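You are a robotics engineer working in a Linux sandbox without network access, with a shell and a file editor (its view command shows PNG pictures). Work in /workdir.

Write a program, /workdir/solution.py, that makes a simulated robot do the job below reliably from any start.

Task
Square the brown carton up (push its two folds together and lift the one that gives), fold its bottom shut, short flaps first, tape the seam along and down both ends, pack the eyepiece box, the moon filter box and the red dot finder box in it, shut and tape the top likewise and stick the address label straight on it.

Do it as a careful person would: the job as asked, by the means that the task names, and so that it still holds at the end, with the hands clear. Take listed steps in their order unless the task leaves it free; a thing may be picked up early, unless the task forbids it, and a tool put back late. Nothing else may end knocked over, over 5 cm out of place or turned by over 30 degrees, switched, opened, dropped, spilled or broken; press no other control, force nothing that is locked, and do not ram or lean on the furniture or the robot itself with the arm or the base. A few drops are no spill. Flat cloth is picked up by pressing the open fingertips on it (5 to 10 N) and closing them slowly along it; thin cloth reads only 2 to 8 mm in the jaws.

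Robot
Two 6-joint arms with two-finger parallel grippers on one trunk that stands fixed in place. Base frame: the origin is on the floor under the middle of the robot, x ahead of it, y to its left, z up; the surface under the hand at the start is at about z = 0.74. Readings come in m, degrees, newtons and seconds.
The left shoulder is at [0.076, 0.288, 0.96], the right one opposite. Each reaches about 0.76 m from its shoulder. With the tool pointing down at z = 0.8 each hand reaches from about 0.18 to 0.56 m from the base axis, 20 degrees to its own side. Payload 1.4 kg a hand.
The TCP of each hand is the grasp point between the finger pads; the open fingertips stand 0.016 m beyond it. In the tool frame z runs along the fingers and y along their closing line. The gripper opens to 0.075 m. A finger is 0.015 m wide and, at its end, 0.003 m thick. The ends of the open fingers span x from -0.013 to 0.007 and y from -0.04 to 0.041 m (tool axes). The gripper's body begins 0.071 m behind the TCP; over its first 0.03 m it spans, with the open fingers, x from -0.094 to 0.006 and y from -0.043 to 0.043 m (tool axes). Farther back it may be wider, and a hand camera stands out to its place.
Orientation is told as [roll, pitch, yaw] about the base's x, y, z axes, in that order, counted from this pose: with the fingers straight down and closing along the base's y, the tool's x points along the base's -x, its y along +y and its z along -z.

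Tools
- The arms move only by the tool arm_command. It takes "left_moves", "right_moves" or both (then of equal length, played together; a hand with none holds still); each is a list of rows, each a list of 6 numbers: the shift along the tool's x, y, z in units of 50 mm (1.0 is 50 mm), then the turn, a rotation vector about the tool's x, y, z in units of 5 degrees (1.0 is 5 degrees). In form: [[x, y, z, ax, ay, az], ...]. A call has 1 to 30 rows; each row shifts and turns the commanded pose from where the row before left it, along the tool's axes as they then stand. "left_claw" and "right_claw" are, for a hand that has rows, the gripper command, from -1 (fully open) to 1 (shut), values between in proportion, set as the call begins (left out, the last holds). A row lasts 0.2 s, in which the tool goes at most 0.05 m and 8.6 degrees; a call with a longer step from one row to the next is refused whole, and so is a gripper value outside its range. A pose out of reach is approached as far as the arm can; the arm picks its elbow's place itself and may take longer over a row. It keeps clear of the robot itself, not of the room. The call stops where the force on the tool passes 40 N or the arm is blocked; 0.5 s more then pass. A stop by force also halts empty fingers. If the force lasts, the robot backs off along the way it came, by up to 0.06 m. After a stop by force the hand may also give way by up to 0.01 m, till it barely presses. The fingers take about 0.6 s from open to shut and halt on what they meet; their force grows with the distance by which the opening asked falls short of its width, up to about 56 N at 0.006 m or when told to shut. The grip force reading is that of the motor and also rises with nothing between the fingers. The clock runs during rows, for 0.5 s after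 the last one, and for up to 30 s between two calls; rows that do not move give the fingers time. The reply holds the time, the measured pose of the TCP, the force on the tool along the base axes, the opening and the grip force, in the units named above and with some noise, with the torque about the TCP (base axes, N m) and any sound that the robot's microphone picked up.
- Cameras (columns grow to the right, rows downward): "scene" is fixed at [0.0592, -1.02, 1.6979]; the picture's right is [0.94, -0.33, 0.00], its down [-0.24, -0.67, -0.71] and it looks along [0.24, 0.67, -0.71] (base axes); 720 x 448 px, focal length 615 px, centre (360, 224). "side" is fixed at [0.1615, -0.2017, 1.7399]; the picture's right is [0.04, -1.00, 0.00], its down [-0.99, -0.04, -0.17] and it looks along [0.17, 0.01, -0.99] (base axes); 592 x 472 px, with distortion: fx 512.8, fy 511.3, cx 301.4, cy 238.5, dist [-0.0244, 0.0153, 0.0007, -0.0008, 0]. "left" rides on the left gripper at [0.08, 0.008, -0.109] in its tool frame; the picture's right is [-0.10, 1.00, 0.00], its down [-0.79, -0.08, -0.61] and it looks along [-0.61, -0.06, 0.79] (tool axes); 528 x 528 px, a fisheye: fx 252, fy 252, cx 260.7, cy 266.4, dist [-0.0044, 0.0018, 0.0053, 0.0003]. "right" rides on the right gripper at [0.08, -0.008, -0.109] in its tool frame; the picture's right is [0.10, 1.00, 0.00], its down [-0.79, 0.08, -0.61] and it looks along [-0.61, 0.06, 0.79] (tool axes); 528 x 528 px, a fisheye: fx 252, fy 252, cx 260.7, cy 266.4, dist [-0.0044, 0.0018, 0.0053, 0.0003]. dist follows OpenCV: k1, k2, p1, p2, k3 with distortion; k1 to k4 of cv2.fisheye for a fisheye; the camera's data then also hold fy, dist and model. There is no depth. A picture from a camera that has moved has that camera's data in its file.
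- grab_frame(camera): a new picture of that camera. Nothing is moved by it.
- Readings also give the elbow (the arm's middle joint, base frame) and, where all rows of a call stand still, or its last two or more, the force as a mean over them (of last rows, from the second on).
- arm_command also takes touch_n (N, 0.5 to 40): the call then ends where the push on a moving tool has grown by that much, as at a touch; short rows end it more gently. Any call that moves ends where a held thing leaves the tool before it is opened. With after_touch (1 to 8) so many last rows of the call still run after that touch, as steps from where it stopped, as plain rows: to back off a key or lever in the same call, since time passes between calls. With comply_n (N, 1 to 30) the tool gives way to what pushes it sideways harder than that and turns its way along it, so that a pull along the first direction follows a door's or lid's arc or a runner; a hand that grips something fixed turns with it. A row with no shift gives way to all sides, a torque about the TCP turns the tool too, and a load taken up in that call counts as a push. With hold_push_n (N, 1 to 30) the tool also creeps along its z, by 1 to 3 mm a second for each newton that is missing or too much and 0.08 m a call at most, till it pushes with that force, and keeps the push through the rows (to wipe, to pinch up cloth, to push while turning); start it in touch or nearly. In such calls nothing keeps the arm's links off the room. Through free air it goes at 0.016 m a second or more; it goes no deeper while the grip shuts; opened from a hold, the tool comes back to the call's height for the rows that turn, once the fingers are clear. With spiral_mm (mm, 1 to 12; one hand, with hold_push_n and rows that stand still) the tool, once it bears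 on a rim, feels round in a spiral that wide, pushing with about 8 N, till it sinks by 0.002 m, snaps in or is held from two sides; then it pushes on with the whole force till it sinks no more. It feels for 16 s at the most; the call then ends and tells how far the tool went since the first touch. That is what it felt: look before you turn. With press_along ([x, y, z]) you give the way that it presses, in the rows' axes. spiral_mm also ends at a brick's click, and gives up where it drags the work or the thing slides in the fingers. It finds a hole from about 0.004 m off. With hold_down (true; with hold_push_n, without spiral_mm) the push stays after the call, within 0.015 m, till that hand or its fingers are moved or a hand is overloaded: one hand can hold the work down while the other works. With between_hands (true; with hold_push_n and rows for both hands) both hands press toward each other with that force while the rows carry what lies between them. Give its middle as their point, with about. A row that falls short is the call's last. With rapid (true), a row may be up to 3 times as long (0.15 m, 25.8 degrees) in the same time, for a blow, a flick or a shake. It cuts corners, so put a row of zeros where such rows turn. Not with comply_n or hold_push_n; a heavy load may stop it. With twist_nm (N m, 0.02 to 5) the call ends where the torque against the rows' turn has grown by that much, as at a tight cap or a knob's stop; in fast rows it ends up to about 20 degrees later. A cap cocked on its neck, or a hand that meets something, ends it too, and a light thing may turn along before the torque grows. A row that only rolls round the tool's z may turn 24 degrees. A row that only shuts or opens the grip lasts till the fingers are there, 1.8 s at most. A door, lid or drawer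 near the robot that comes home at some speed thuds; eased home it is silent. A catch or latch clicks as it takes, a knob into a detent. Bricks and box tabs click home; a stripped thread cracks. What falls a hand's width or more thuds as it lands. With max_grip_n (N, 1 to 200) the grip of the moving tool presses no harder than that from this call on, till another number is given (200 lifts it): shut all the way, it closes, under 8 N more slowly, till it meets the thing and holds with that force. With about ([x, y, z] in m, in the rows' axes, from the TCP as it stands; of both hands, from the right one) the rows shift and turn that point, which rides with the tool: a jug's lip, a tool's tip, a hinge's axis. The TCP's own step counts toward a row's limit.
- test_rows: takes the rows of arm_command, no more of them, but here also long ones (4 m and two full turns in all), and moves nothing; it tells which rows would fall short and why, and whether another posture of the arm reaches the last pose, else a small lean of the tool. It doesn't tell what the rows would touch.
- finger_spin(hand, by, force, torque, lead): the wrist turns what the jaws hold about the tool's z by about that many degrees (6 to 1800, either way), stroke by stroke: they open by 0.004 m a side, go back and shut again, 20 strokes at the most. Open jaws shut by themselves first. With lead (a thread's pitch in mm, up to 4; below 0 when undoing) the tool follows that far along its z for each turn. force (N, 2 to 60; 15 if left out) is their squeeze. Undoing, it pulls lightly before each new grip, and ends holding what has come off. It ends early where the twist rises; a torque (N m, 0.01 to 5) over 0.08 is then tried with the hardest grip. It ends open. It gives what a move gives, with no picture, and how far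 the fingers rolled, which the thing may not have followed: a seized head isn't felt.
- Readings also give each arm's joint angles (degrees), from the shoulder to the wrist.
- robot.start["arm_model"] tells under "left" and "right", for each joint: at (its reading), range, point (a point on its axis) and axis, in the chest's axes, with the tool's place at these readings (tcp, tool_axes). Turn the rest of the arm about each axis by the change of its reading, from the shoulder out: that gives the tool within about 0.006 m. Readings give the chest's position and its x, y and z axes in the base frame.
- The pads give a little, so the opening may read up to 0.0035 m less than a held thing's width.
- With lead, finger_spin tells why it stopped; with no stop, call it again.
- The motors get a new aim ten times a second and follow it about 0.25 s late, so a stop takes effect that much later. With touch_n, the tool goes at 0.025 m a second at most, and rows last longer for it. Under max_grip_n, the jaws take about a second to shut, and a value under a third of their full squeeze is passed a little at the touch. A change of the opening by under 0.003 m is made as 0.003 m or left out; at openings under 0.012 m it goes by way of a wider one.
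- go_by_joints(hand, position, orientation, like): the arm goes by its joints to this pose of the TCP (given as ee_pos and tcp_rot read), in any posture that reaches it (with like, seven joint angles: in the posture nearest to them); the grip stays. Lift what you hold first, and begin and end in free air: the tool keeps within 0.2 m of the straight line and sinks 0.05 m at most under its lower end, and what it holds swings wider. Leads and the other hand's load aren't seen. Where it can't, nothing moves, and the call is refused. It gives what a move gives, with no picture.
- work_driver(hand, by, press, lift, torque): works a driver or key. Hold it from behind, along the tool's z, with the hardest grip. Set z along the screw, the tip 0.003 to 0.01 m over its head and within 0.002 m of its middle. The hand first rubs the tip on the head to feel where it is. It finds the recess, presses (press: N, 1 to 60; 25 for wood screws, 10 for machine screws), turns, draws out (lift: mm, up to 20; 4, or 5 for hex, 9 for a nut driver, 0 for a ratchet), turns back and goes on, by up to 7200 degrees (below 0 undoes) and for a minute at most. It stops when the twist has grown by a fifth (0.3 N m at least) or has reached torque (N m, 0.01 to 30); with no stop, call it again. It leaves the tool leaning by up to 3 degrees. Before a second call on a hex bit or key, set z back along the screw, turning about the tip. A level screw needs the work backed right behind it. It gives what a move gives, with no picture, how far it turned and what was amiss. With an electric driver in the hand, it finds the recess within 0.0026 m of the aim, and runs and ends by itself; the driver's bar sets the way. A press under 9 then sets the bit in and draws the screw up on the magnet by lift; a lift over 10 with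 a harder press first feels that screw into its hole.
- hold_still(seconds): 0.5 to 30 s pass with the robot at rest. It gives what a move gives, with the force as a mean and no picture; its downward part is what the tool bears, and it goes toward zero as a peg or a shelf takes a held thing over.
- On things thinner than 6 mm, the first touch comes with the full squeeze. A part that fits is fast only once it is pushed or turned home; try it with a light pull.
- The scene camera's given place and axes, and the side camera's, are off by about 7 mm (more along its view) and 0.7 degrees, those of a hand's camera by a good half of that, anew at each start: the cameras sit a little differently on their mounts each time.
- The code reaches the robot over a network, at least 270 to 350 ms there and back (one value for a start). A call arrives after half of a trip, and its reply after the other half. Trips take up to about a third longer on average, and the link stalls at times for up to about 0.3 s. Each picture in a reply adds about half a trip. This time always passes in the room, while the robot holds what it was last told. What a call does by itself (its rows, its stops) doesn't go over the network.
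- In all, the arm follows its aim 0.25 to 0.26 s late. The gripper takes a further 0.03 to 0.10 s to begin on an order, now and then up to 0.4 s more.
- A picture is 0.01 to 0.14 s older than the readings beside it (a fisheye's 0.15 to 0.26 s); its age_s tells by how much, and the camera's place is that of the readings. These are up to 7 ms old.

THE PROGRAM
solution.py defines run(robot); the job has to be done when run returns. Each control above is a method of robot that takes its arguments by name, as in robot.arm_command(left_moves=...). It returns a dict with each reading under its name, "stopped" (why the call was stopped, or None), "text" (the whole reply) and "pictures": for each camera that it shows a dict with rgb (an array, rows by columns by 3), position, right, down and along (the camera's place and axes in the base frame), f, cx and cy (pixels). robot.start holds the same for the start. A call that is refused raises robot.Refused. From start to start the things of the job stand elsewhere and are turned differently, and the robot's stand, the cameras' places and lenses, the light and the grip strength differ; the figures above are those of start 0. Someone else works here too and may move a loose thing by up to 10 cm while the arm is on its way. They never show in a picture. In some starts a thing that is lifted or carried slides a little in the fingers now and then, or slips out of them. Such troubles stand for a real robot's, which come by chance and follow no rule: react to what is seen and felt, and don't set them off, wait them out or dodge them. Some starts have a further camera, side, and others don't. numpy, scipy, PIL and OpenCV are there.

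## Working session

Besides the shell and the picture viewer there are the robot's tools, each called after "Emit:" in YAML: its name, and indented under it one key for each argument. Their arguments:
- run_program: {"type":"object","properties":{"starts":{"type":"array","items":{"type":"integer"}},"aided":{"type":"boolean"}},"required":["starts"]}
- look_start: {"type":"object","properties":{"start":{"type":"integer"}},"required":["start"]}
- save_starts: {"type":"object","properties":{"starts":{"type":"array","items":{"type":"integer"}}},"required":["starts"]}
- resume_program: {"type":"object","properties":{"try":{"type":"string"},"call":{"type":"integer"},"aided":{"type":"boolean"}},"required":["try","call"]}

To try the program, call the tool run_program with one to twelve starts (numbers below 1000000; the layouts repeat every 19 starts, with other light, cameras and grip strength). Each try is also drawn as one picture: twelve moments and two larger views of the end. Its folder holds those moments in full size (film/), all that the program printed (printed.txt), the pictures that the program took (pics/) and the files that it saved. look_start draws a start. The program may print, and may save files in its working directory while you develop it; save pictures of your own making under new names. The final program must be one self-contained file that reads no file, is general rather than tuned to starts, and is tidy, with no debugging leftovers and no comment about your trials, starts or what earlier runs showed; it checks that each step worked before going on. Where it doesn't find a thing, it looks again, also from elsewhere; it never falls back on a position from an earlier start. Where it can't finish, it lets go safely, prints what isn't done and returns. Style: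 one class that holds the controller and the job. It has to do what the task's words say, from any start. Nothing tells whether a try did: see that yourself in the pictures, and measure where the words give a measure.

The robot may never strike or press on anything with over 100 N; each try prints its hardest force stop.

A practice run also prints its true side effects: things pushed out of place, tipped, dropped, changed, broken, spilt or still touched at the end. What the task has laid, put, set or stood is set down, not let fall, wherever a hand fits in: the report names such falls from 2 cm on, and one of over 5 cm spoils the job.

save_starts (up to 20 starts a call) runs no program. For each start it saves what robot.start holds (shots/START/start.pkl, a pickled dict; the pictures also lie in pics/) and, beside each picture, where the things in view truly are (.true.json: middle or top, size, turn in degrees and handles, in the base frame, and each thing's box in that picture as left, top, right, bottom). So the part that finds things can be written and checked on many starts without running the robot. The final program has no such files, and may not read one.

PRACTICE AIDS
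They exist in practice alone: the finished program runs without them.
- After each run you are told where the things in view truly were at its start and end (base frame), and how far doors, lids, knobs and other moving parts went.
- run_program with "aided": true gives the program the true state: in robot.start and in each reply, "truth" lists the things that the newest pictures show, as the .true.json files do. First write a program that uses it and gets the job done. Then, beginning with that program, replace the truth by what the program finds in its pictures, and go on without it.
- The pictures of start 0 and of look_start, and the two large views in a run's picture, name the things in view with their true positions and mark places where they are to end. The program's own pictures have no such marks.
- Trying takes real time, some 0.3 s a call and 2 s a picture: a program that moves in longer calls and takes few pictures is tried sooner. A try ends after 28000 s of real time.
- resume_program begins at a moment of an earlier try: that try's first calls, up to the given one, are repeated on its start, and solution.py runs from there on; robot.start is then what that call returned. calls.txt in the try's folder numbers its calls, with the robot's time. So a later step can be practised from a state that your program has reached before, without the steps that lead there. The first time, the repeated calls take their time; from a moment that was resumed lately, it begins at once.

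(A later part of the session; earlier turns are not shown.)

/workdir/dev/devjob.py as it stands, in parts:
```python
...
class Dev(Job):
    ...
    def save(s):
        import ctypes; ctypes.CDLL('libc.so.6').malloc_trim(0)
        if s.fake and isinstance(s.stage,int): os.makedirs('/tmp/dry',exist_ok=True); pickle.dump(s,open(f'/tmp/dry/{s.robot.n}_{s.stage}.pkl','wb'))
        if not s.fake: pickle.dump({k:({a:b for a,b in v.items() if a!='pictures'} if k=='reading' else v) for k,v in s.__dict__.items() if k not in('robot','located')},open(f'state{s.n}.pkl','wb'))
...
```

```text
truly, parts that move: brown carton left wall turns from 90 (shut) to 0 (open) degrees: 2 at the start, 2 to 135 on the way, 88.3 at the end; brown carton left bottom flap turns from 90 (shut) to 0 (open) degrees: 0 at the start, 0 to 145.5 on the way, 89.7 at the end; brown carton front bottom flap turns from 90 (shut) to 0 (open) degrees: 0 at the start, -1.6 to 90.4 on the way, 90 at the end; brown carton left top flap turns from 90 (shut) to 0 (open) degrees: 0 at the start, 0 to 148.9 on the way, 90 at the end; brown carton front top flap turns from 90 (shut) to 0 (open) degrees: 0 at the start, -3.1 to 90.3 on the way, 90.3 at the end; brown carton back wall turns from 90 (shut) to 0 (open) degrees: 178 at the start, 45 to 178 on the way, 91.7 at the end; brown carton back bottom flap turns from 90 (shut) to 0 (open) degrees: 0 at the start, -5.6 to 90.3 on the way, 90 at the end; brown carton back top flap turns from 90 (shut) to 0 (open) degrees: 0 at the start, -0.8 to 90.3 on the way, 90.2 at the end

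start 248: the program ran to its end; ended at 599 s after 211 calls; force stops 0; side effects: none; picture: runs/093_start248/film.png
truly, at the start (base frame, m): brown carton middle [0.409, -0.209, 0.742], turned -77.0 degrees; eyepiece box middle [0.487, 0.023, 0.771], turned 121.0 degrees; brown carton inside top [0.366, -0.219, 0.818], turned -77.0 degrees; moon filter box middle [0.451, 0.083, 0.761], turned 121.0 degrees; red dot finder box middle [0.415, 0.143, 0.769], turned 121.0 degrees; address label middle [0.626, 0.132, 0.815], turned -101.0 degrees; brown carton left bottom flap middle [0.32, -0.199, 0.748], turned to 0.0 degrees (shut 90.0, open 0.0); brown carton front bottom flap middle [0.323, -0.229, 0.742], turned to 0.0 degrees (shut 90.0, open 0.0); brown carton left wall middle [0.403, -0.18, 0.748], turned to 2.0 degrees (shut 90.0, open 0.0); brown carton back bottom flap middle [0.356, -0.375, 0.751], turned to 0.0 degrees (shut 90.0, open 0.0); brown carton back wall middle [0.443, -0.356, 0.751], turned to 178.0 degrees (shut 90.0, open 0.0); goods board middle [0.451, 0.083, 0.744], turned 121.0 degrees; brown carton left top flap middle [0.485, -0.161, 0.748], turned to 0.0 degrees (shut 90.0, open 0.0); brown carton front top flap middle [0.496, -0.19, 0.742], turned to 0.0 degrees (shut 90.0, open 0.0); brown carton back top flap middle [0.529, -0.336, 0.751], turned to 0.0 degrees (shut 90.0, open 0.0); red tape gun middle [0.524, -0.507, 0.769], turned -11.0 degrees
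truly, at the end (base frame, m): brown carton middle [0.372, -0.24, 0.866], turned 1.0 degrees; eyepiece box middle [0.487, 0.023, 0.771], turned 121.0 degrees; brown carton inside top [0.37, -0.163, 0.911], turned 1.0 degrees; moon filter box middle [0.451, 0.083, 0.761], turned 121.0 degrees; red dot finder box middle [0.415, 0.143, 0.769], turned 121.0 degrees; address label middle [0.626, 0.132, 0.815], turned -101.0 degrees; brown carton front bottom flap middle [0.372, -0.24, 0.955], turned to 0.1 degrees (shut 90.0, open 0.0); brown carton left bottom flap middle [0.297, -0.171, 0.951], turned to 1.3 degrees (shut 90.0, open 0.0); brown carton left wall middle [0.296, -0.171, 0.866], turned to 63.9 degrees (shut 90.0, open 0.0); brown carton front top flap middle [0.372, -0.239, 0.778], turned to 0.5 degrees (shut 90.0, open 0.0); brown carton right bottom flap middle [0.51, -0.168, 0.951], turned to 0.1 degrees (shut 90.0, open 0.0); brown carton back bottom flap middle [0.435, -0.101, 0.955], turned to 1.2 degrees (shut 90.0, open 0.0); brown carton right wall middle [0.51, -0.168, 0.866], turned to 63.9 degrees (shut 90.0, open 0.0); brown carton left top flap middle [0.296, -0.171, 0.782], turned to -0.0 degrees (shut 90.0, open 0.0); goods board middle [0.451, 0.083, 0.744], turned 121.0 degrees; brown carton back wall middle [0.435, -0.1, 0.866], turned to 116.1 degrees (shut 90.0, open 0.0)
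truly, parts that move: brown carton left bottom flap turns from 90 (shut) to 0 (open) degrees: 0 at the start, 0 to 1.3 on the way, 1.3 at the end; brown carton front bottom flap turns from 90 (shut) to 0 (open) degrees: 0 at the start, 0 to 0.2 on the way, 0.1 at the end; brown carton left wall turns from 90 (shut) to 0 (open) degrees: 2 at the start, 2 to 135 on the way, 63.9 at the end; brown carton back bottom flap turns from 90 (shut) to 0 (open) degrees: 0 at the start, -5.9 to 1.7 on the way, 1.2 at the end; brown carton back wall turns from 90 (shut) to 0 (open) degrees: 178 at the start, 45 to 178 on the way, 116.1 at the end; brown carton left top flap turns from 90 (shut) to 0 (open) degrees: 0 at the start, 0 to 0 on the way, -0 at the end; brown carton front top flap turns from 90 (shut) to 0 (open) degrees: 0 at the start, 0 to 1.5 on the way, 0.5 at the end; brown carton back top flap turns from 90 (shut) to 0 (open) degrees: 0 at the start, 0 to 0.3 on the way, 0.3 at the end
Trying to fold the short bottom flaps: the carton was lost from sight.
Trying to fold the short bottom flaps: there is no place where the hands can get at the work.
Trying to fold the short bottom flaps: the carton was lost from sight.
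Trying to fold the short bottom flaps: the carton was lost from sight.
Trying to fold the short bottom flaps: there is no place where the hands can get at the work.
Trying to fold the short bottom flaps: there is no place where the hands can get at the work.
Trying to fold the short bottom flaps: the carton was lost from sight.
Not done: fold the short bottom flaps; fold the long bottom flaps; tape the bottom; lay it down; stand it on its bottom; pack the eyepiece box; pack the moon filter box; pack the red dot finder box; fold the short top flaps; fold the long top flaps; tape the top; put the tape gun back; stick the label on; check the label; take the hands away.

start 249: the program ran to its end; ended at 1202 s after 641 calls; force stops 0; side effects: none; picture: runs/093_start249/film.png
truly, at the start (base frame, m): brown carton middle [0.363, -0.044, 0.742], turned -88.0 degrees; eyepiece box middle [0.427, 0.162, 0.771], turned 168.0 degrees; brown carton inside top [0.318, -0.045, 0.818], turned -88.0 degrees; moon filter box middle [0.359, 0.176, 0.761], turned 168.0 degrees; red dot finder box middle [0.29, 0.19, 0.769], turned 168.0 degrees; address label middle [0.543, 0.245, 0.815], turned -101.0 degrees; goods board middle [0.359, 0.176, 0.744], turned 168.0 degrees; brown carton front bottom flap middle [0.274, -0.047, 0.742], turned to 0.0 degrees (shut 90.0, open 0.0); brown carton left bottom flap middle [0.277, -0.016, 0.748], turned to 0.0 degrees (shut 90.0, open 0.0); brown carton left wall middle [0.362, -0.014, 0.748], turned to 2.0 degrees (shut 90.0, open 0.0); brown carton back bottom flap middle [0.278, -0.197, 0.751], turned to 0.0 degrees (shut 90.0, open 0.0); brown carton back wall middle [0.367, -0.194, 0.751], turned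 to 178.0 degrees (shut 90.0, open 0.0); brown carton left top flap middle [0.447, -0.011, 0.748], turned to 0.0 degrees (shut 90.0, open 0.0); brown carton front top flap middle [0.452, -0.041, 0.742], turned to 0.0 degrees (shut 90.0, open 0.0); brown carton back top flap middle [0.456, -0.191, 0.751], turned to 0.0 degrees (shut 90.0, open 0.0); label feeder middle [0.568, 0.241, 0.777], turned -101.0 degrees
truly, at the end (base frame, m): brown carton middle [0.436, -0.047, 0.792], turned -59.0 degrees; eyepiece box middle [0.391, -0.064, 0.765], turned 120.0 degrees; moon filter box middle [0.438, -0.103, 0.76], turned 122.0 degrees; red dot finder box middle [0.389, -0.077, 0.807], turned 120.0 degrees; address label middle [0.392, -0.063, 0.845], turned -149.0 degrees; red tape gun middle [0.392, -0.432, 0.769], turned -6.0 degrees; goods board middle [0.359, 0.176, 0.744], turned 168.0 degrees; brown carton right top flap middle [0.405, -0.144, 0.839], turned to 90.0 degrees (shut 90.0, open 0.0); brown carton left top flap middle [0.334, -0.027, 0.839], turned to 90.0 degrees (shut 90.0, open 0.0); brown carton left wall middle [0.315, 0.007, 0.792], turned to 91.0 degrees (shut 90.0, open 0.0); brown carton right wall middle [0.424, -0.177, 0.792], turned to 91.0 degrees (shut 90.0, open 0.0); label feeder middle [0.568, 0.241, 0.777], turned -101.0 degrees; brown carton back top flap middle [0.335, -0.104, 0.843], turned to 90.0 degrees (shut 90.0, open 0.0); brown carton back wall middle [0.303, -0.123, 0.792], turned to 89.0 degrees (shut 90.0, open 0.0); brown carton front top flap middle [0.403, -0.067, 0.843], turned to 90.3 degrees (shut 90.0, open 0.0); brown carton left bottom flap middle [0.333, -0.027, 0.745], turned to 89.7 degrees (shut 90.0, open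 0.0)
truly, parts that move: brown carton front bottom flap turns from 90 (shut) to 0 (open) degrees: 0 at the start, -3.4 to 90.3 on the way, 90 at the end; brown carton left bottom flap turns from 90 (shut) to 0 (open) degrees: 0 at the start, 0 to 137.7 on the way, 89.7 at the end; brown carton left wall turns from 90 (shut) to 0 (open) degrees: 2 at the start, 2 to 135 on the way, 91 at the end; brown carton back bottom flap turns from 90 (shut) to 0 (open) degrees: 0 at the start, -5.3 to 90.3 on the way, 90 at the end; brown carton back wall turns from 90 (shut) to 0 (open) degrees: 178 at the start, 45 to 178 on the way, 89 at the end; brown carton left top flap turns from 90 (shut) to 0 (open) degrees: 0 at the start, -0.6 to 143.7 on the way, 90 at the end; brown carton front top flap turns from 90 (shut) to 0 (open) degrees: 0 at the start, -1.8 to 90.3 on the way, 90.3 at the end; brown carton back top flap turns from 90 (shut) to 0 (open) degrees: 0 at the start, -1.6 to 90.3 on the way, 90 at the end
Trying to tape the bottom: the gun slipped out of the fingers.
Trying to lay it down: the carton does not lie yet.
Trying to lay it down: the carton does not lie yet.

start 250: the program ran to its end; ended at 1329 s after 697 calls; force stops 0; side effects: none; picture: runs/093_start250/film.png
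truly, at the start (base frame, m): brown carton middle [0.39, -0.07, 0.742], turned -90.0 degrees; eyepiece box middle [0.328, 0.115, 0.771], turned 93.0 degrees; brown carton inside top [0.345, -0.07, 0.818], turned -90.0 degrees; moon filter box middle [0.325, 0.185, 0.761], turned 93.0 degrees; red dot finder box middle [0.321, 0.255, 0.769], turned 93.0 degrees; address label middle [0.514, 0.21, 0.815], turned -90.0 degrees; goods board middle [0.325, 0.185, 0.744], turned 93.0 degrees; brown carton left bottom flap middle [0.305, -0.04, 0.748], turned to 0.0 degrees (shut 90.0, open 0.0); brown carton front bottom flap middle [0.301, -0.07, 0.742], turned to 0.0 degrees (shut 90.0, open 0.0); label feeder middle [0.54, 0.21, 0.777], turned -90.0 degrees; brown carton left wall middle [0.39, -0.04, 0.748], turned to 2.0 degrees (shut 90.0, open 0.0); brown carton back bottom flap middle [0.301, -0.22, 0.751], turned to 0.0 degrees (shut 90.0, open 0.0); brown carton back wall middle [0.39, -0.22, 0.751], turned to 178.0 degrees (shut 90.0, open 0.0); brown carton left top flap middle [0.475, -0.04, 0.748], turned to 0.0 degrees (shut 90.0, open 0.0); brown carton front top flap middle [0.479, -0.07, 0.742], turned to 0.0 degrees (shut 90.0, open 0.0); brown carton back top flap middle [0.479, -0.22, 0.751], turned to 0.0 degrees (shut 90.0, open 0.0)
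truly, at the end (base frame, m): brown carton middle [0.423, -0.078, 0.792], turned -64.0 degrees; eyepiece box middle [0.365, -0.097, 0.767], turned -63.0 degrees; moon filter box middle [0.412, -0.141, 0.76], turned -65.0 degrees; red dot finder box middle [0.364, -0.108, 0.809], turned -63.0 degrees; address label middle [0.371, -0.103, 0.845], turned -155.0 degrees; red tape gun middle [0.407, -0.389, 0.769], turned 0.0 degrees; goods board middle [0.325, 0.185, 0.744], turned 93.0 degrees; brown carton right top flap middle [0.384, -0.175, 0.839], turned to 90.9 degrees (shut 90.0, open 0.0); brown carton right wall middle [0.401, -0.209, 0.792], turned to 89.2 degrees (shut 90.0, open 0.0); brown carton back top flap middle [0.32, -0.131, 0.843], turned to 90.1 degrees (shut 90.0, open 0.0); label feeder middle [0.54, 0.21, 0.777], turned -90.0 degrees; brown carton back wall middle [0.286, -0.147, 0.792], turned to 90.8 degrees (shut 90.0, open 0.0); brown carton left wall middle [0.308, -0.017, 0.792], turned to 89.2 degrees (shut 90.0, open 0.0); brown carton left top flap middle [0.325, -0.051, 0.837], turned to 93.1 degrees (shut 90.0, open 0.0); brown carton front top flap middle [0.389, -0.095, 0.843], turned to 90.4 degrees (shut 90.0, open 0.0); brown carton back bottom flap middle [0.32, -0.131, 0.742], turned to 90.0 degrees (shut 90.0, open 0.0)
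truly, parts that move: brown carton left bottom flap turns from 90 (shut) to 0 (open) degrees: 0 at the start, 0 to 148.7 on the way, 89.7 at the end; brown carton front bottom flap turns from 90 (shut) to 0 (open) degrees: 0 at the start, -2.5 to 90.3 on the way, 90 at the end; brown carton left wall turns from 90 (shut) to 0 (open) degrees: 2 at the start, 2 to 135 on the way, 89.2 at the end; brown carton back bottom flap turns from 90 (shut) to 0 (open) degrees: 0 at the start, -9 to 90.3 on the way, 90 at the end; brown carton back wall turns from 90 (shut) to 0 (open) degrees: 178 at the start, 45 to 178 on the way, 90.8 at the end; brown carton left top flap turns from 90 (shut) to 0 (open) degrees: 0 at the start, 0 to 154.4 on the way, 93.1 at the end; brown carton front top flap turns from 90 (shut) to 0 (open) degrees: 0 at the start, -2.7 to 90.5 on the way, 90.4 at the end; brown carton back top flap turns from 90 (shut) to 0 (open) degrees: 0 at the start, -1.8 to 90.4 on the way, 90.1 at the end
Trying to lay it down: the carton does not lie yet.
Trying to lay it down: the carton does not lie yet.
Trying to pack the moon filter box: the moon filter box slipped out of the fingers.
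Trying to pack the moon filter box: the moon filter box stays on its side.
Trying to pack the moon filter box: the moon filter box stays on its side.
Trying to pack the moon filter box: the moon filter box stays on its side.

start 251: the program ran to its end; ended at 1055 s after 559 calls; force stops 0; side effects: none; picture: runs/093_start251/film.png
truly, at the start (base frame, m): brown carton middle [0.44, -0.12, 0.742], turned -90.0 degrees; eyepiece box middle [0.439, 0.325, 0.771], turned -99.0 degrees; brown carton inside top [0.395, -0.12, 0.818], turned -90.0 degrees; moon filter box middle [0.428, 0.256, 0.761], turned -99.0 degrees; red dot finder box middle [0.417, 0.187, 0.769], turned -99.0 degrees; address label middle [0.564, 0.16, 0.815], turned -90.0 degrees; brown carton left bottom flap middle [0.355, -0.09, 0.748], turned to 0.0 degrees (shut 90.0, open 0.0); brown carton front bottom flap middle [0.351, -0.12, 0.742], turned to 0.0 degrees (shut 90.0, open 0.0); brown carton left wall middle [0.44, -0.09, 0.748], turned to 2.0 degrees (shut 90.0, open 0.0); brown carton back bottom flap middle [0.351, -0.27, 0.751], turned to 0.0 degrees (shut 90.0, open 0.0); goods board middle [0.428, 0.256, 0.744], turned -99.0 degrees; brown carton back wall middle [0.44, -0.27, 0.751], turned to 178.0 degrees (shut 90.0, open 0.0); brown carton right bottom flap middle [0.355, -0.3, 0.744], turned to -0.0 degrees (shut 90.0, open 0.0); brown carton left top flap middle [0.525, -0.09, 0.748], turned to 0.0 degrees (shut 90.0, open 0.0); brown carton front top flap middle [0.529, -0.12, 0.742], turned to 0.0 degrees (shut 90.0, open 0.0); brown carton right wall middle [0.44, -0.3, 0.744], turned to 2.0 degrees (shut 90.0, open 0.0)
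truly, at the end (base frame, m): brown carton middle [0.45, -0.013, 0.792], turned -48.0 degrees; eyepiece box middle [0.402, -0.043, 0.765], turned 131.0 degrees; brown carton inside top [0.393, -0.065, 0.748], turned -48.0 degrees; moon filter box middle [0.456, -0.074, 0.76], turned 133.0 degrees; red dot finder box middle [0.401, -0.052, 0.807], turned 130.0 degrees; address label middle [0.408, -0.041, 0.845], turned -137.0 degrees; goods board middle [0.428, 0.256, 0.744], turned -99.0 degrees; red tape gun middle [0.461, -0.438, 0.769], turned 1.0 degrees; brown carton left top flap middle [0.344, -0.013, 0.838], turned to 92.4 degrees (shut 90.0, open 0.0); brown carton left wall middle [0.319, 0.016, 0.792], turned to 91.9 degrees (shut 90.0, open 0.0); brown carton right top flap middle [0.438, -0.113, 0.839], turned to 90.0 degrees (shut 90.0, open 0.0); brown carton front top flap middle [0.421, -0.039, 0.843], turned to 90.3 degrees (shut 90.0, open 0.0); brown carton back top flap middle [0.361, -0.087, 0.843], turned to 90.1 degrees (shut 90.0, open 0.0); brown carton back wall middle [0.332, -0.113, 0.792], turned to 88.1 degrees (shut 90.0, open 0.0); brown carton right wall middle [0.463, -0.142, 0.792], turned to 91.9 degrees (shut 90.0, open 0.0); label feeder middle [0.59, 0.16, 0.777], turned -90.0 degrees
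truly, parts that move: brown carton left bottom flap turns from 90 (shut) to 0 (open) degrees: 0 at the start, 0 to 153.8 on the way, 89.7 at the end; brown carton front bottom flap turns from 90 (shut) to 0 (open) degrees: 0 at the start, -1.9 to 90.4 on the way, 90 at the end; brown carton left wall turns from 90 (shut) to 0 (open) degrees: 2 at the start, 2 to 135 on the way, 91.9 at the end; brown carton back bottom flap turns from 90 (shut) to 0 (open) degrees: 0 at the start, -6.1 to 90.3 on the way, 90 at the end; brown carton back wall turns from 90 (shut) to 0 (open) degrees: 178 at the start, 45 to 178 on the way, 88.1 at the end; brown carton right bottom flap turns from 90 (shut) to 0 (open) degrees: -0 at the start, -0 to 148.4 on the way, 89.7 at the end; brown carton left top flap turns from 90 (shut) to 0 (open) degrees: 0 at the start, 0 to 153.3 on the way, 92.4 at the end; brown carton front top flap turns from 90 (shut) to 0 (open) degrees: 0 at the start, -3.3 to 90.3 on the way, 90.3 at the end

start 252: the program ran to its end; ended at 1540 s after 602 calls; force stops 0; side effects: none; picture: runs/093_start252/film.png
truly, at the start (base frame, m): brown carton middle [0.406, -0.152, 0.742], turned -72.0 degrees; eyepiece box middle [0.453, 0.121, 0.771], turned 122.0 degrees; brown carton inside top [0.363, -0.166, 0.819], turned -72.0 degrees; moon filter box middle [0.416, 0.18, 0.761], turned 122.0 degrees; red dot finder box middle [0.379, 0.239, 0.769], turned 122.0 degrees; address label middle [0.59, 0.117, 0.815], turned -75.0 degrees; brown carton left bottom flap middle [0.316, -0.149, 0.748], turned to 0.0 degrees (shut 90.0, open 0.0); brown carton front bottom flap middle [0.321, -0.179, 0.742], turned to -0.0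 degrees (shut 90.0, open 0.0); brown carton left wall middle [0.397, -0.123, 0.748], turned to 2.0 degrees (shut 90.0, open 0.0); goods board middle [0.416, 0.18, 0.744], turned 122.0 degrees; brown carton left top flap middle [0.477, -0.097, 0.748], turned to 0.0 degrees (shut 90.0, open 0.0); brown carton front top flap middle [0.49, -0.124, 0.742], turned to -0.0 degrees (shut 90.0, open 0.0); brown carton back bottom flap middle [0.368, -0.322, 0.751], turned to 0.0 degrees (shut 90.0, open 0.0); brown carton back wall middle [0.452, -0.294, 0.751], turned to 178.0 degrees (shut 90.0, open 0.0); brown carton back top flap middle [0.537, -0.267, 0.751], turned to 0.0 degrees (shut 90.0, open 0.0); label feeder middle [0.615, 0.123, 0.777], turned -75.0 degrees
truly, at the end (base frame, m): brown carton middle [0.44, -0.02, 0.792], turned -43.0 degrees; eyepiece box middle [0.365, -0.082, 0.765], turned 135.0 degrees; brown carton inside top [0.388, -0.076, 0.748], turned -43.0 degrees; moon filter box middle [0.398, -0.148, 0.76], turned 135.0 degrees; red dot finder box middle [0.377, -0.08, 0.807], turned 136.0 degrees; address label middle [0.59, 0.117, 0.815], turned -75.0 degrees; red tape gun middle [0.481, -0.504, 0.786], turned 95.0 degrees; goods board middle [0.416, 0.18, 0.744], turned 122.0 degrees; brown carton back top flap middle [0.351, -0.107, 0.868], turned to 49.1 degrees (shut 90.0, open 0.0); brown carton left top flap middle [0.334, -0.028, 0.835], turned to 95.9 degrees (shut 90.0, open 0.0); brown carton front top flap middle [0.421, -0.04, 0.868], turned to 48.4 degrees (shut 90.0, open 0.0); brown carton left wall middle [0.308, -0.001, 0.792], turned to 92.0 degrees (shut 90.0, open 0.0); brown carton right top flap middle [0.437, -0.12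, 0.838], turned to 91.3 degrees (shut 90.0, open 0.0); brown carton back wall middle [0.331, -0.128, 0.792], turned to 88.0 degrees (shut 90.0, open 0.0); brown carton right wall middle [0.463, -0.147, 0.792], turned to 92.0 degrees (shut 90.0, open 0.0); brown carton left bottom flap middle [0.335, -0.028, 0.745], turned to 89.7 degrees (shut 90.0, open 0.0)
truly, parts that move: brown carton left bottom flap turns from 90 (shut) to 0 (open) degrees: 0 at the start, 0 to 150.6 on the way, 89.7 at the end; brown carton front bottom flap turns from 90 (shut) to 0 (open) degrees: -0 at the start, -1.8 to 90.4 on the way, 90 at the end; brown carton left wall turns from 90 (shut) to 0 (open) degrees: 2 at the start, 2 to 135 on the way, 92 at the end; brown carton left top flap turns from 90 (shut) to 0 (open) degrees: 0 at the start, 0 to 157.9 on the way, 95.9 at the end; brown carton front top flap turns from 90 (shut) to 0 (open) degrees: -0 at the start, -2.9 to 87.2 on the way, 48.4 at the end; brown carton back bottom flap turns from 90 (shut) to 0 (open) degrees: 0 at the start, -6 to 90.3 on the way, 90 at the end; brown carton back wall turns from 90 (shut) to 0 (open) degrees: 178 at the start, 45 to 178 on the way, 88 at the end; brown carton back top flap turns from 90 (shut) to 0 (open) degrees: 0 at the start, -0.6 to 87.9 on the way, 49.1 at the end
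Trying to tape the bottom: the gun slipped out of the fingers.
Trying to pack the moon filter box: the moon filter box does not show in the carton.
Trying to tape the top: there is no place where the hands can get at the work.
Trying to tape the top: the gun is no longer where it was.
Trying to tape the top: there is no place where the hands can get at the work.
Trying to tape the top: there is no place where the hands can get at the work.
Trying to tape the top: the gun is no longer where it was.
Trying to tape the top: there is no place where the hands can get at the work.
Trying to tape the top: the gun is no longer where it was.
Not done: tape the top; put the tape gun back; stick the label on; check the label; take the hands away.

start 253: the program ran to its end; ended at 372 s after 137 calls; force stops 1, the hardest at 40 N; side effects: none; picture: runs/093_start253/film.png
truly, at the start (base frame, m): brown carton middle [0.39, -0.17, 0.742], turned -90.0 degrees; eyepiece box middle [0.384, 0.072, 0.771], turned 167.0 degrees; brown carton inside top [0.345, -0.17, 0.818], turned -90.0 degrees; moon filter box middle [0.316, 0.088, 0.761], turned 167.0 degrees; red dot finder box middle [0.248, 0.104, 0.769], turned 167.0 degrees; address label middle [0.514, 0.11, 0.815], turned -90.0 degrees; goods board middle [0.316, 0.088, 0.744], turned 167.0 degrees; brown carton left bottom flap middle [0.305, -0.14, 0.748], turned to 0.0 degrees (shut 90.0, open 0.0); brown carton front bottom flap middle [0.301, -0.17, 0.742], turned to 0.0 degrees (shut 90.0, open 0.0); brown carton left wall middle [0.39, -0.14, 0.748], turned to 2.0 degrees (shut 90.0, open 0.0); brown carton back bottom flap middle [0.301, -0.32, 0.751], turned to 0.0 degrees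 (shut 90.0, open 0.0); brown carton left top flap middle [0.475, -0.14, 0.748], turned to 0.0 degrees (shut 90.0, open 0.0); brown carton front top flap middle [0.479, -0.17, 0.742], turned to 0.0 degrees (shut 90.0, open 0.0); brown carton back wall middle [0.39, -0.32, 0.751], turned to 178.0 degrees (shut 90.0, open 0.0); brown carton right bottom flap middle [0.305, -0.35, 0.744], turned to -0.0 degrees (shut 90.0, open 0.0); label feeder middle [0.54, 0.11, 0.777], turned -90.0 degrees
truly, at the end (base frame, m): brown carton middle [0.432, -0.05, 0.742], turned -98.0 degrees; eyepiece box middle [0.38, 0.125, 0.771], turned 176.0 degrees; brown carton inside top [0.388, -0.043, 0.818], turned -98.0 degrees; moon filter box middle [0.311, 0.13, 0.761], turned 176.0 degrees; red dot finder box middle [0.241, 0.135, 0.769], turned 176.0 degrees; address label middle [0.514, 0.11, 0.815], turned -90.0 degrees; brown carton right bottom flap middle [0.325, -0.198, 0.792], turned to -0.0 degrees (shut 90.0, open 0.0); brown carton back bottom flap middle [0.328, -0.148, 0.845], turned to 0.0 degrees (shut 90.0, open 0.0); brown carton right wall middle [0.409, -0.21, 0.792], turned to 41.6 degrees (shut 90.0, open 0.0); brown carton back wall middle [0.416, -0.16, 0.845], turned to 138.4 degrees (shut 90.0, open 0.0); goods board middle [0.311, 0.131, 0.744], turned 176.0 degrees; red tape gun middle [0.412, -0.56, 0.769], turned 15.0 degrees; brown carton right top flap middle [0.493, -0.222, 0.792], turned to 0.0 degrees (shut 90.0, open 0.0); brown carton back top flap middle [0.504, -0.173, 0.845], turned to 0.0 degrees (shut 90.0, open 0.0); brown carton left bottom flap middle [0.355, 0.011, 0.794], turned to 1.9 degrees (shut 90.0, open 0.0); label feeder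 middle [0.54, 0.11, 0.777], turned -90.0 degrees
truly, parts that move: brown carton left bottom flap turns from 90 (shut) to 0 (open) degrees: 0 at the start, 0 to 1.9 on the way, 1.9 at the end; brown carton front bottom flap turns from 90 (shut) to 0 (open) degrees: 0 at the start, 0 to 0.2 on the way, 0.2 at the end; brown carton left wall turns from 90 (shut) to 0 (open) degrees: 2 at the start, 2 to 118.6 on the way, 41.6 at the end; brown carton back bottom flap turns from 90 (shut) to 0 (open) degrees: 0 at the start, 0 to 0 on the way, 0 at the end; brown carton left top flap turns from 90 (shut) to 0 (open) degrees: 0 at the start, 0 to 0 on the way, 0 at the end; brown carton front top flap turns from 90 (shut) to 0 (open) degrees: 0 at the start, 0 to 0.2 on the way, 0.1 at the end; brown carton back wall turns from 90 (shut) to 0 (open) degrees: 178 at the start, 61.4 to 178 on the way, 138.4 at the end; brown carton right bottom flap turns from 90 (shut) to 0 (open) degrees: -0 at the start, -0 to -0 on the way, -0 at the end
Trying to square the carton up: there is no place where the hands can get at the work.
Trying to square the carton up: there is no place where the hands can get at the work.
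Trying to square the carton up: the carton was lost from sight.
Trying to square the carton up: there is no place where the hands can get at the work.
Trying to square the carton up: there is no place where the hands can get at the work.
Trying to square the carton up: there is no place where the hands can get at the work.
Trying to square the carton up: there is no place where the hands can get at the work.
Not done: square the carton up; stand it bottom up; fold the short bottom flaps; fold the long bottom flaps; tape the bottom; lay it down; stand it on its bottom; pack the eyepiece box; pack the moon filter box; pack the red dot finder box; fold the short top flaps; fold the long top flaps; tape the top; put the tape gun back; stick the label on; check the label; take the hands away.

start 254: the program ran to its end; ended at 1223 s after 647 calls; force stops 0; side effects: none; picture: runs/093_start254/film.png
truly, at the start (base frame, m): brown carton middle [0.497, -0.099, 0.742], turned -75.0 degrees; eyepiece box middle [0.462, 0.297, 0.771], turned -101.0 degrees; brown carton inside top [0.454, -0.11, 0.818], turned -75.0 degrees; moon filter box middle [0.449, 0.228, 0.761], turned -101.0 degrees; red dot finder box middle [0.436, 0.159, 0.769], turned -101.0 degrees; address label middle [0.611, 0.139, 0.815], turned -60.0 degrees; brown carton left bottom flap middle [0.407, -0.092, 0.748], turned to 0.0 degrees (shut 90.0, open 0.0); brown carton front bottom flap middle [0.411, -0.122, 0.742], turned to 0.0 degrees (shut 90.0, open 0.0); brown carton left wall middle [0.489, -0.07, 0.748], turned to 2.0 degrees (shut 90.0, open 0.0); brown carton back bottom flap middle [0.449, -0.267, 0.751], turned to 0.0 degrees (shut 90.0, open 0.0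); brown carton right bottom flap middle [0.461, -0.295, 0.744], turned to -0.0 degrees (shut 90.0, open 0.0); goods board middle [0.449, 0.228, 0.744], turned -101.0 degrees; brown carton back wall middle [0.535, -0.244, 0.751], turned to 178.0 degrees (shut 90.0, open 0.0); brown carton left top flap middle [0.571, -0.048, 0.748], turned to 0.0 degrees (shut 90.0, open 0.0); brown carton right wall middle [0.543, -0.273, 0.744], turned to 2.0 degrees (shut 90.0, open 0.0); brown carton front top flap middle [0.583, -0.076, 0.742], turned to 0.0 degrees (shut 90.0, open 0.0)
truly, at the end (base frame, m): brown carton middle [0.532, -0.061, 0.792], turned -46.0 degrees; eyepiece box middle [0.456, -0.125, 0.767], turned -45.0 degrees; moon filter box middle [0.487, -0.177, 0.76], turned -43.0 degrees; red dot finder box middle [0.472, -0.126, 0.808], turned -48.0 degrees; address label middle [0.454, -0.127, 0.845], turned -136.0 degrees; goods board middle [0.449, 0.228, 0.744], turned -101.0 degrees; brown carton back top flap middle [0.454, -0.146, 0.843], turned to 90.2 degrees (shut 90.0, open 0.0); brown carton back wall middle [0.427, -0.172, 0.792], turned to 92.6 degrees (shut 90.0, open 0.0); brown carton right top flap middle [0.526, -0.167, 0.839], turned to 90.0 degrees (shut 90.0, open 0.0); red tape gun middle [0.562, -0.515, 0.769], turned -1.0 degrees; brown carton left wall middle [0.405, -0.04, 0.792], turned to 87.4 degrees (shut 90.0, open 0.0); brown carton right wall middle [0.554, -0.193, 0.792], turned to 87.4 degrees (shut 90.0, open 0.0); brown carton left top flap middle [0.433, -0.066, 0.837], turned to 93.9 degrees (shut 90.0, open 0.0); brown carton back bottom flap middle [0.454, -0.146, 0.742], turned to 90.0 degrees (shut 90.0, open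 0.0); brown carton front top flap middle [0.505, -0.087, 0.843], turned to 90.3 degrees (shut 90.0, open 0.0); label feeder middle [0.633, 0.151, 0.777], turned -60.0 degrees
truly, parts that move: brown carton left bottom flap turns from 90 (shut) to 0 (open) degrees: 0 at the start, -0.5 to 151.5 on the way, 89.7 at the end; brown carton front bottom flap turns from 90 (shut) to 0 (open) degrees: 0 at the start, -2.9 to 90.4 on the way, 90 at the end; brown carton left wall turns from 90 (shut) to 0 (open) degrees: 2 at the start, 2 to 135 on the way, 87.4 at the end; brown carton back bottom flap turns from 90 (shut) to 0 (open) degrees: 0 at the start, -6.2 to 90.3 on the way, 90 at the end; brown carton right bottom flap turns from 90 (shut) to 0 (open) degrees: -0 at the start, -0 to 144.6 on the way, 89.7 at the end; brown carton back wall turns from 90 (shut) to 0 (open) degrees: 178 at the start, 45 to 178 on the way, 92.6 at the end; brown carton left top flap turns from 90 (shut) to 0 (open) degrees: 0 at the start, 0 to 155.5 on the way, 93.9 at the end; brown carton right wall turns from 90 (shut) to 0 (open) degrees: 2 at the start, 2 to 135 on the way, 87.4 at the end
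Trying to tape the top: the gun slipped out of the fingers.

start 255: the program ran to its end; ended at 787 s after 275 calls; force stops 0; side effects: none; picture: runs/093_start255/film.png
truly, at the start (base frame, m): brown carton middle [0.44, -0.17, 0.742], turned -90.0 degrees; eyepiece box middle [0.428, 0.209, 0.771], turned 180.0 degrees; brown carton inside top [0.395, -0.17, 0.818], turned -90.0 degrees; moon filter box middle [0.358, 0.209, 0.761], turned 180.0 degrees; red dot finder box middle [0.288, 0.209, 0.769], turned -180.0 degrees; address label middle [0.564, 0.11, 0.815], turned -90.0 degrees; brown carton left bottom flap middle [0.355, -0.14, 0.748], turned to 0.0 degrees (shut 90.0, open 0.0); goods board middle [0.358, 0.209, 0.744], turned 180.0 degrees; brown carton front bottom flap middle [0.351, -0.17, 0.742], turned to 0.0 degrees (shut 90.0, open 0.0); brown carton left wall middle [0.44, -0.14, 0.748], turned to 2.0 degrees (shut 90.0, open 0.0); brown carton back bottom flap middle [0.351, -0.32, 0.751], turned to 0.0 degrees (shut 90.0, open 0.0); label feeder middle [0.59, 0.11, 0.777], turned -90.0 degrees; brown carton left top flap middle [0.525, -0.14, 0.748], turned to 0.0 degrees (shut 90.0, open 0.0); brown carton front top flap middle [0.529, -0.17, 0.742], turned to 0.0 degrees (shut 90.0, open 0.0); brown carton right bottom flap middle [0.355, -0.35, 0.744], turned to -0.0 degrees (shut 90.0, open 0.0); brown carton back wall middle [0.44, -0.32, 0.751], turned to 178.0 degrees (shut 90.0, open 0.0)
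truly, at the end (base frame, m): brown carton middle [0.338, -0.152, 0.866], turned -48.0 degrees; eyepiece box middle [0.428, 0.209, 0.771], turned 180.0 degrees; moon filter box middle [0.358, 0.209, 0.761], turned 180.0 degrees; red dot finder box middle [0.288, 0.209, 0.769], turned -180.0 degrees; address label middle [0.564, 0.11, 0.815], turned -90.0 degrees; goods board middle [0.358, 0.209, 0.744], turned 180.0 degrees; brown carton front bottom flap middle [0.359, -0.134, 0.943], turned to 46.5 degrees (shut 90.0, open 0.0); brown carton right bottom flap middle [0.444, -0.154, 0.914], turned to 89.6 degrees (shut 90.0, open 0.0); brown carton right wall middle [0.469, -0.183, 0.866], turned to 87.6 degrees (shut 90.0, open 0.0); brown carton left wall middle [0.327, -0.023, 0.866], turned to 87.6 degrees (shut 90.0, open 0.0); brown carton left bottom flap middle [0.351, -0.053, 0.912], turned to 91.6 degrees (shut 90.0, open 0.0); brown carton back bottom flap middle [0.435, -0.074, 0.942], turned to 49.8 degrees (shut 90.0, open 0.0); brown carton front top flap middle [0.338, -0.152, 0.778], turned to 0.5 degrees (shut 90.0, open 0.0); brown carton right top flap middle [0.468, -0.184, 0.782], turned to 0.0 degrees (shut 90.0, open 0.0); brown carton left top flap middle [0.327, -0.023, 0.782], turned to -0.0 degrees (shut 90.0, open 0.0); brown carton back wall middle [0.457, -0.055, 0.866], turned to 92.4 degrees (shut 90.0, open 0.0)
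truly, parts that move: brown carton left bottom flap turns from 90 (shut) to 0 (open) degrees: 0 at the start, 0 to 151.5 on the way, 91.6 at the end; brown carton front bottom flap turns from 90 (shut) to 0 (open) degrees: 0 at the start, -2.1 to 83.6 on the way, 46.5 at the end; brown carton left wall turns from 90 (shut) to 0 (open) degrees: 2 at the start, 2 to 135 on the way, 87.6 at the end; brown carton back bottom flap turns from 90 (shut) to 0 (open) degrees: 0 at the start, -5.6 to 89.2 on the way, 49.8 at the end; brown carton left top flap turns from 90 (shut) to 0 (open) degrees: 0 at the start, 0 to 0 on the way, -0 at the end; brown carton front top flap turns from 90 (shut) to 0 (open) degrees: 0 at the start, 0 to 2.4 on the way, 0.5 at the end; brown carton right bottom flap turns from 90 (shut) to 0 (open) degrees: -0 at the start, -0 to 148.3 on the way, 89.6 at the end; brown carton back wall turns from 90 (shut) to 0 (open) degrees: 178 at the start, 45 to 178 on the way, 92.4 at the end
Trying to tape the bottom: the gun slipped out of the fingers.
Trying to tape the bottom: the fingers met something beside the gun.
Trying to tape the bottom: the gun is no longer where it was.
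Trying to tape the bottom: there is no place where the hands can get at the work.
Trying to tape the bottom: there is no place where the hands can get at the work.
Trying to tape the bottom: there is no place where the hands can get at the work.
Trying to tape the bottom: there is no place where the hands can get at the work.
Not done: tape the bottom; lay it down; stand it on its bottom; pack the eyepiece box; pack the moon filter box; pack the red dot finder box; fold the short top flaps; fold the long top flaps; tape the top; put the tape gun back; stick the label on; check the label; take the hands away.

start 256: the program ran to its end; ended at 1175 s after 626 calls; force stops 0; side effects: none; picture: runs/093_start256/film.png
truly, at the start (base frame, m): brown carton middle [0.384, -0.15, 0.742], turned -79.0 degrees; eyepiece box middle [0.359, 0.24, 0.771], turned -53.0 degrees; brown carton inside top [0.34, -0.158, 0.818], turned -79.0 degrees; moon filter box middle [0.401, 0.184, 0.761], turned -53.0 degrees; red dot finder box middle [0.443, 0.129, 0.769], turned -53.0 degrees; address label middle [0.596, 0.121, 0.815], turned -103.0 degrees; brown carton left wall middle [0.379, -0.12, 0.748], turned to 2.0 degrees (shut 90.0, open 0.0); brown carton front bottom flap middle [0.297, -0.166, 0.742], turned to 0.0 degrees (shut 90.0, open 0.0); brown carton left bottom flap middle [0.295, -0.136, 0.748], turned to 0.0 degrees (shut 90.0, open 0.0); brown carton back wall middle [0.412, -0.297, 0.751], turned to 178.0 degrees (shut 90.0, open 0.0); brown carton back bottom flap middle [0.325, -0.313, 0.751], turned to 0.0 degrees (shut 90.0, open 0.0); goods board middle [0.401, 0.184, 0.744], turned -53.0 degrees; brown carton left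 top flap middle [0.462, -0.104, 0.748], turned to 0.0 degrees (shut 90.0, open 0.0); brown carton front top flap middle [0.472, -0.133, 0.742], turned to 0.0 degrees (shut 90.0, open 0.0); brown carton right wall middle [0.417, -0.327, 0.744], turned to 2.0 degrees (shut 90.0, open 0.0); brown carton back top flap middle [0.499, -0.281, 0.751], turned to 0.0 degrees (shut 90.0, open 0.0)
truly, at the end (base frame, m): brown carton middle [0.431, -0.038, 0.792], turned -49.0 degrees; eyepiece box middle [0.353, -0.095, 0.767], turned -47.0 degrees; brown carton inside top [0.373, -0.088, 0.748], turned -49.0 degrees; moon filter box middle [0.382, -0.149, 0.76], turned -47.0 degrees; red dot finder box middle [0.364, -0.1, 0.809], turned -48.0 degrees; address label middle [0.386, -0.073, 0.845], turned -141.0 degrees; red tape gun middle [0.439, -0.474, 0.769], turned -3.0 degrees; goods board middle [0.401, 0.184, 0.744], turned -53.0 degrees; brown carton right top flap middle [0.42, -0.144, 0.839], turned to 90.0 degrees (shut 90.0, open 0.0); brown carton back top flap middle [0.349, -0.119, 0.843], turned to 90.1 degrees (shut 90.0, open 0.0); brown carton right wall middle [0.446, -0.171, 0.792], turned to 87.4 degrees (shut 90.0, open 0.0); brown carton back wall middle [0.32, -0.144, 0.792], turned to 92.6 degrees (shut 90.0, open 0.0); brown carton left top flap middle [0.331, -0.038, 0.839], turned to 90.8 degrees (shut 90.0, open 0.0); brown carton left wall middle [0.305, -0.011, 0.792], turned to 87.4 degrees (shut 90.0, open 0.0); brown carton front top flap middle [0.402, -0.063, 0.843], turned to 90.3 degrees (shut 90.0, open 0.0); brown carton back bottom flap middle [0.349, -0.119, 0.742], turned to 90.0 degrees (shut 90.0, open 0.0)
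truly, parts that move: brown carton left wall turns from 90 (shut) to 0 (open) degrees: 2 at the start, 2 to 135 on the way, 87.4 at the end; brown carton front bottom flap turns from 90 (shut) to 0 (open) degrees: 0 at the start, -2.2 to 90.4 on the way, 90 at the end; brown carton left bottom flap turns from 90 (shut) to 0 (open) degrees: 0 at the start, 0 to 157.2 on the way, 89.7 at the end; brown carton back wall turns from 90 (shut) to 0 (open) degrees: 178 at the start, 45 to 178 on the way, 92.6 at the end; brown carton back bottom flap turns from 90 (shut) to 0 (open) degrees: 0 at the start, -10.1 to 90.4 on the way, 90 at the end; brown carton left top flap turns from 90 (shut) to 0 (open) degrees: 0 at the start, 0 to 150.1 on the way, 90.8 at the end; brown carton front top flap turns from 90 (shut) to 0 (open) degrees: 0 at the start, -2.6 to 90.3 on the way, 90.3 at the end; brown carton right wall turns from 90 (shut) to 0 (open) degrees: 2 at the start, 2 to 135 on the way, 87.4 at the end
Trying to tape the bottom: the gun slipped out of the fingers.
```

```bash
cd /workdir && cat /tmp/ends.py | cut -c1-220; python - <<'E'
from PIL import Image, ImageDraw
import glob
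rows=[]
for s,idx in ((248,(3,5,7,11)),(253,(3,4,5,11)),(252,(3,4,8,11)),(255,(5,6,8,11))):
    fs=sorted(glob.glob(f'runs/093_start{s}/film/*.png')); r=[]
    for i in idx:
        im=Image.open(fs[i]).convert('RGB').resize((480,300)); ImageDraw.Draw(im).text((4,4),f'{s} {fs[i].split("/")[-1]}',fill='yellow'); r.append(im)
    rows.append(r)
S=Image.new('RGB',(1920,1200))
for y,r in enumerate(rows):
    for x,im in enumerate(r): S.paste(im,(480*x,300*y))
S.save('v/fail093.png')
E
```

```text
import sys,glob,json,os,re,cv2,numpy as np
END={233:(.385,-.081),234:(.396,-.164),235:(.477,-.121),236:(.402,-.06),237:(.383,-.093),238:(.42,-.185),239:(.441,-.054),240:(.41,-.123),241:(.408,-.141),242:(.353,-.14),243:(.392,-.148),244:(.376,-.071)}
def crop(f,c,size=210):
    d=json.load(open(f[:-3]+'json')); im=cv2.imread(f); eye=np.array(d['position']); A=np.array([d['right'],d['down'],d['along']])
    w=np.array(c)-eye; r=np.linalg.norm(w); w/=r; u=np.cross(w,[0,0,1.]); u/=np.linalg.norm(u); v=np.cross(w,u)
    g=np.linspace(-.15,.15,size)/r; P=(w+g[None,:,None]*u+g[:,None,None]*v)@A.T
    if 'dist' in d and len(d['dist'])==4:
        rr=np.hypot(P[...,0],P[...,1]); th=np.arctan2(rr,P[...,2]); k=th/rr
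    else: k=1/P[...,2]
    o=cv2.remap(im,np.float32(d['cx']+d['f']*k*P[...,0]),np.float32(d['cy']+d['f']*k*P[...,1]),cv2.INTER_CUBIC)
    return np.clip(o*(150/np.percentile(o,75)),0,255).astype(np.uint8)
rows=[]
for s,(x,y) in END.items():
    D=f'/workdir/runs/090_start{s}/pics/'; N={int(os.path.basename(f).split('_')[0]):f for f in glob.glob(D+'*.png')}
    T=[n for n in sorted(N) if N[n].endswith('scene.png') and N.get(n-1,'').endswith('right.png') and N.get(n-2,'').endswith('left.png')]
    a=T[-2]; ims=[crop(N[a-2],(x,y,.8)),crop(N[a],(x,y,.8)),crop(N[T[-1]-1],(x,y,.8))]
    cv2.putText(ims[0],str(s),(3,18),0,.6,(255,255,255),2); rows.append(np.hstack(ims))
cv2.imwrite('/tmp/ends090.png',np.vstack([np.hstack(rows[i:i+2]) for i in range(0,12,2)]))
```

View /workdir/v/fail093.png

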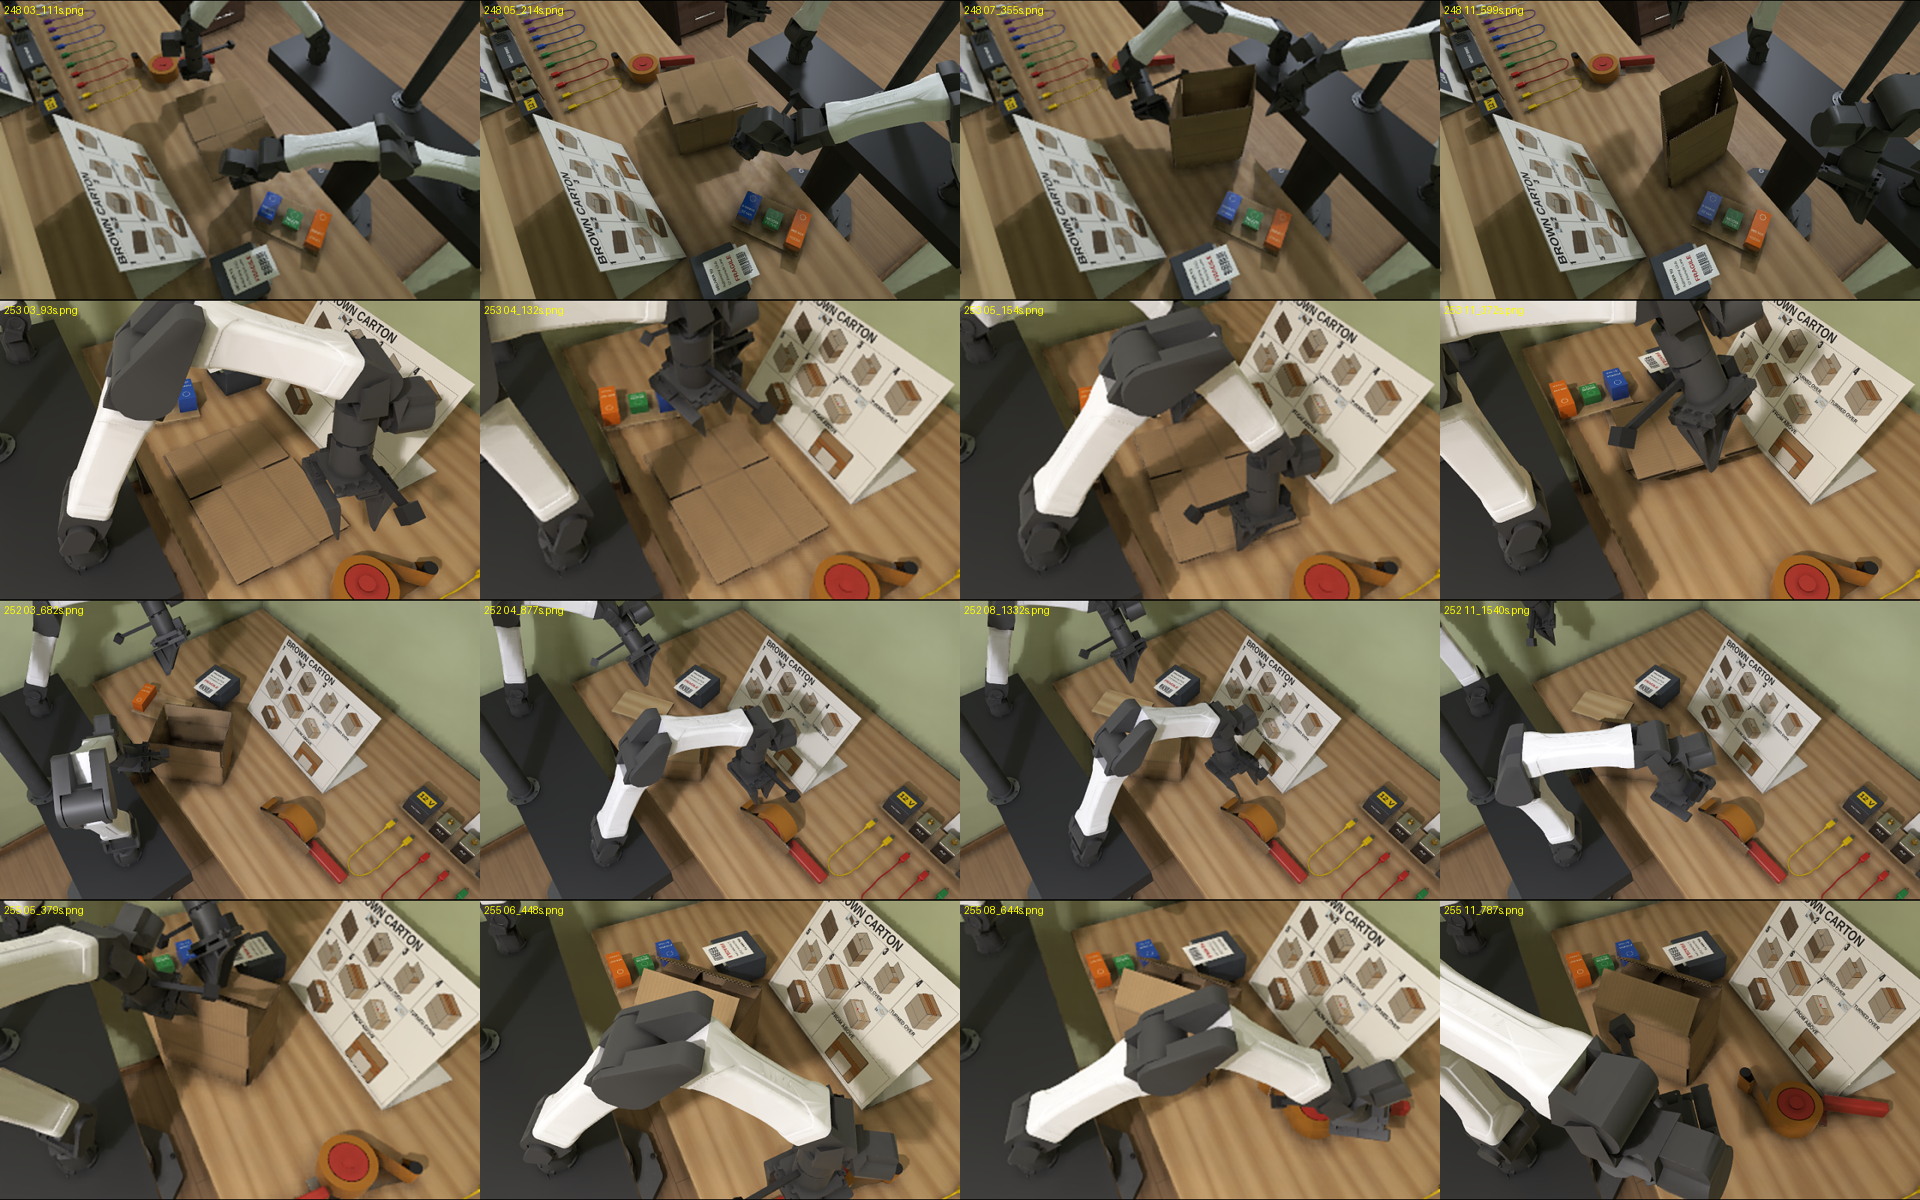

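```bash
cd /workdir && sed -e 's/^END=.*/END={245:(.3925,-.161),246:(.373,-.1415),247:(.4145,-.1575),249:(.369,-.0855),250:(.3545,-.113),251:(.391,-.063),254:(.4795,-.1165),256:(.3755,-.091)}/' -e 's/090/093/g' -e 's/range(0,12,2)/range(0,8,2)/' -e 's/size=210/size=290/' /tmp/ends.py > /tmp/ends3.py && python /tmp/ends3.py && cmp solution.py /tmp/sol_093.py && echo same
```

```text
same
```

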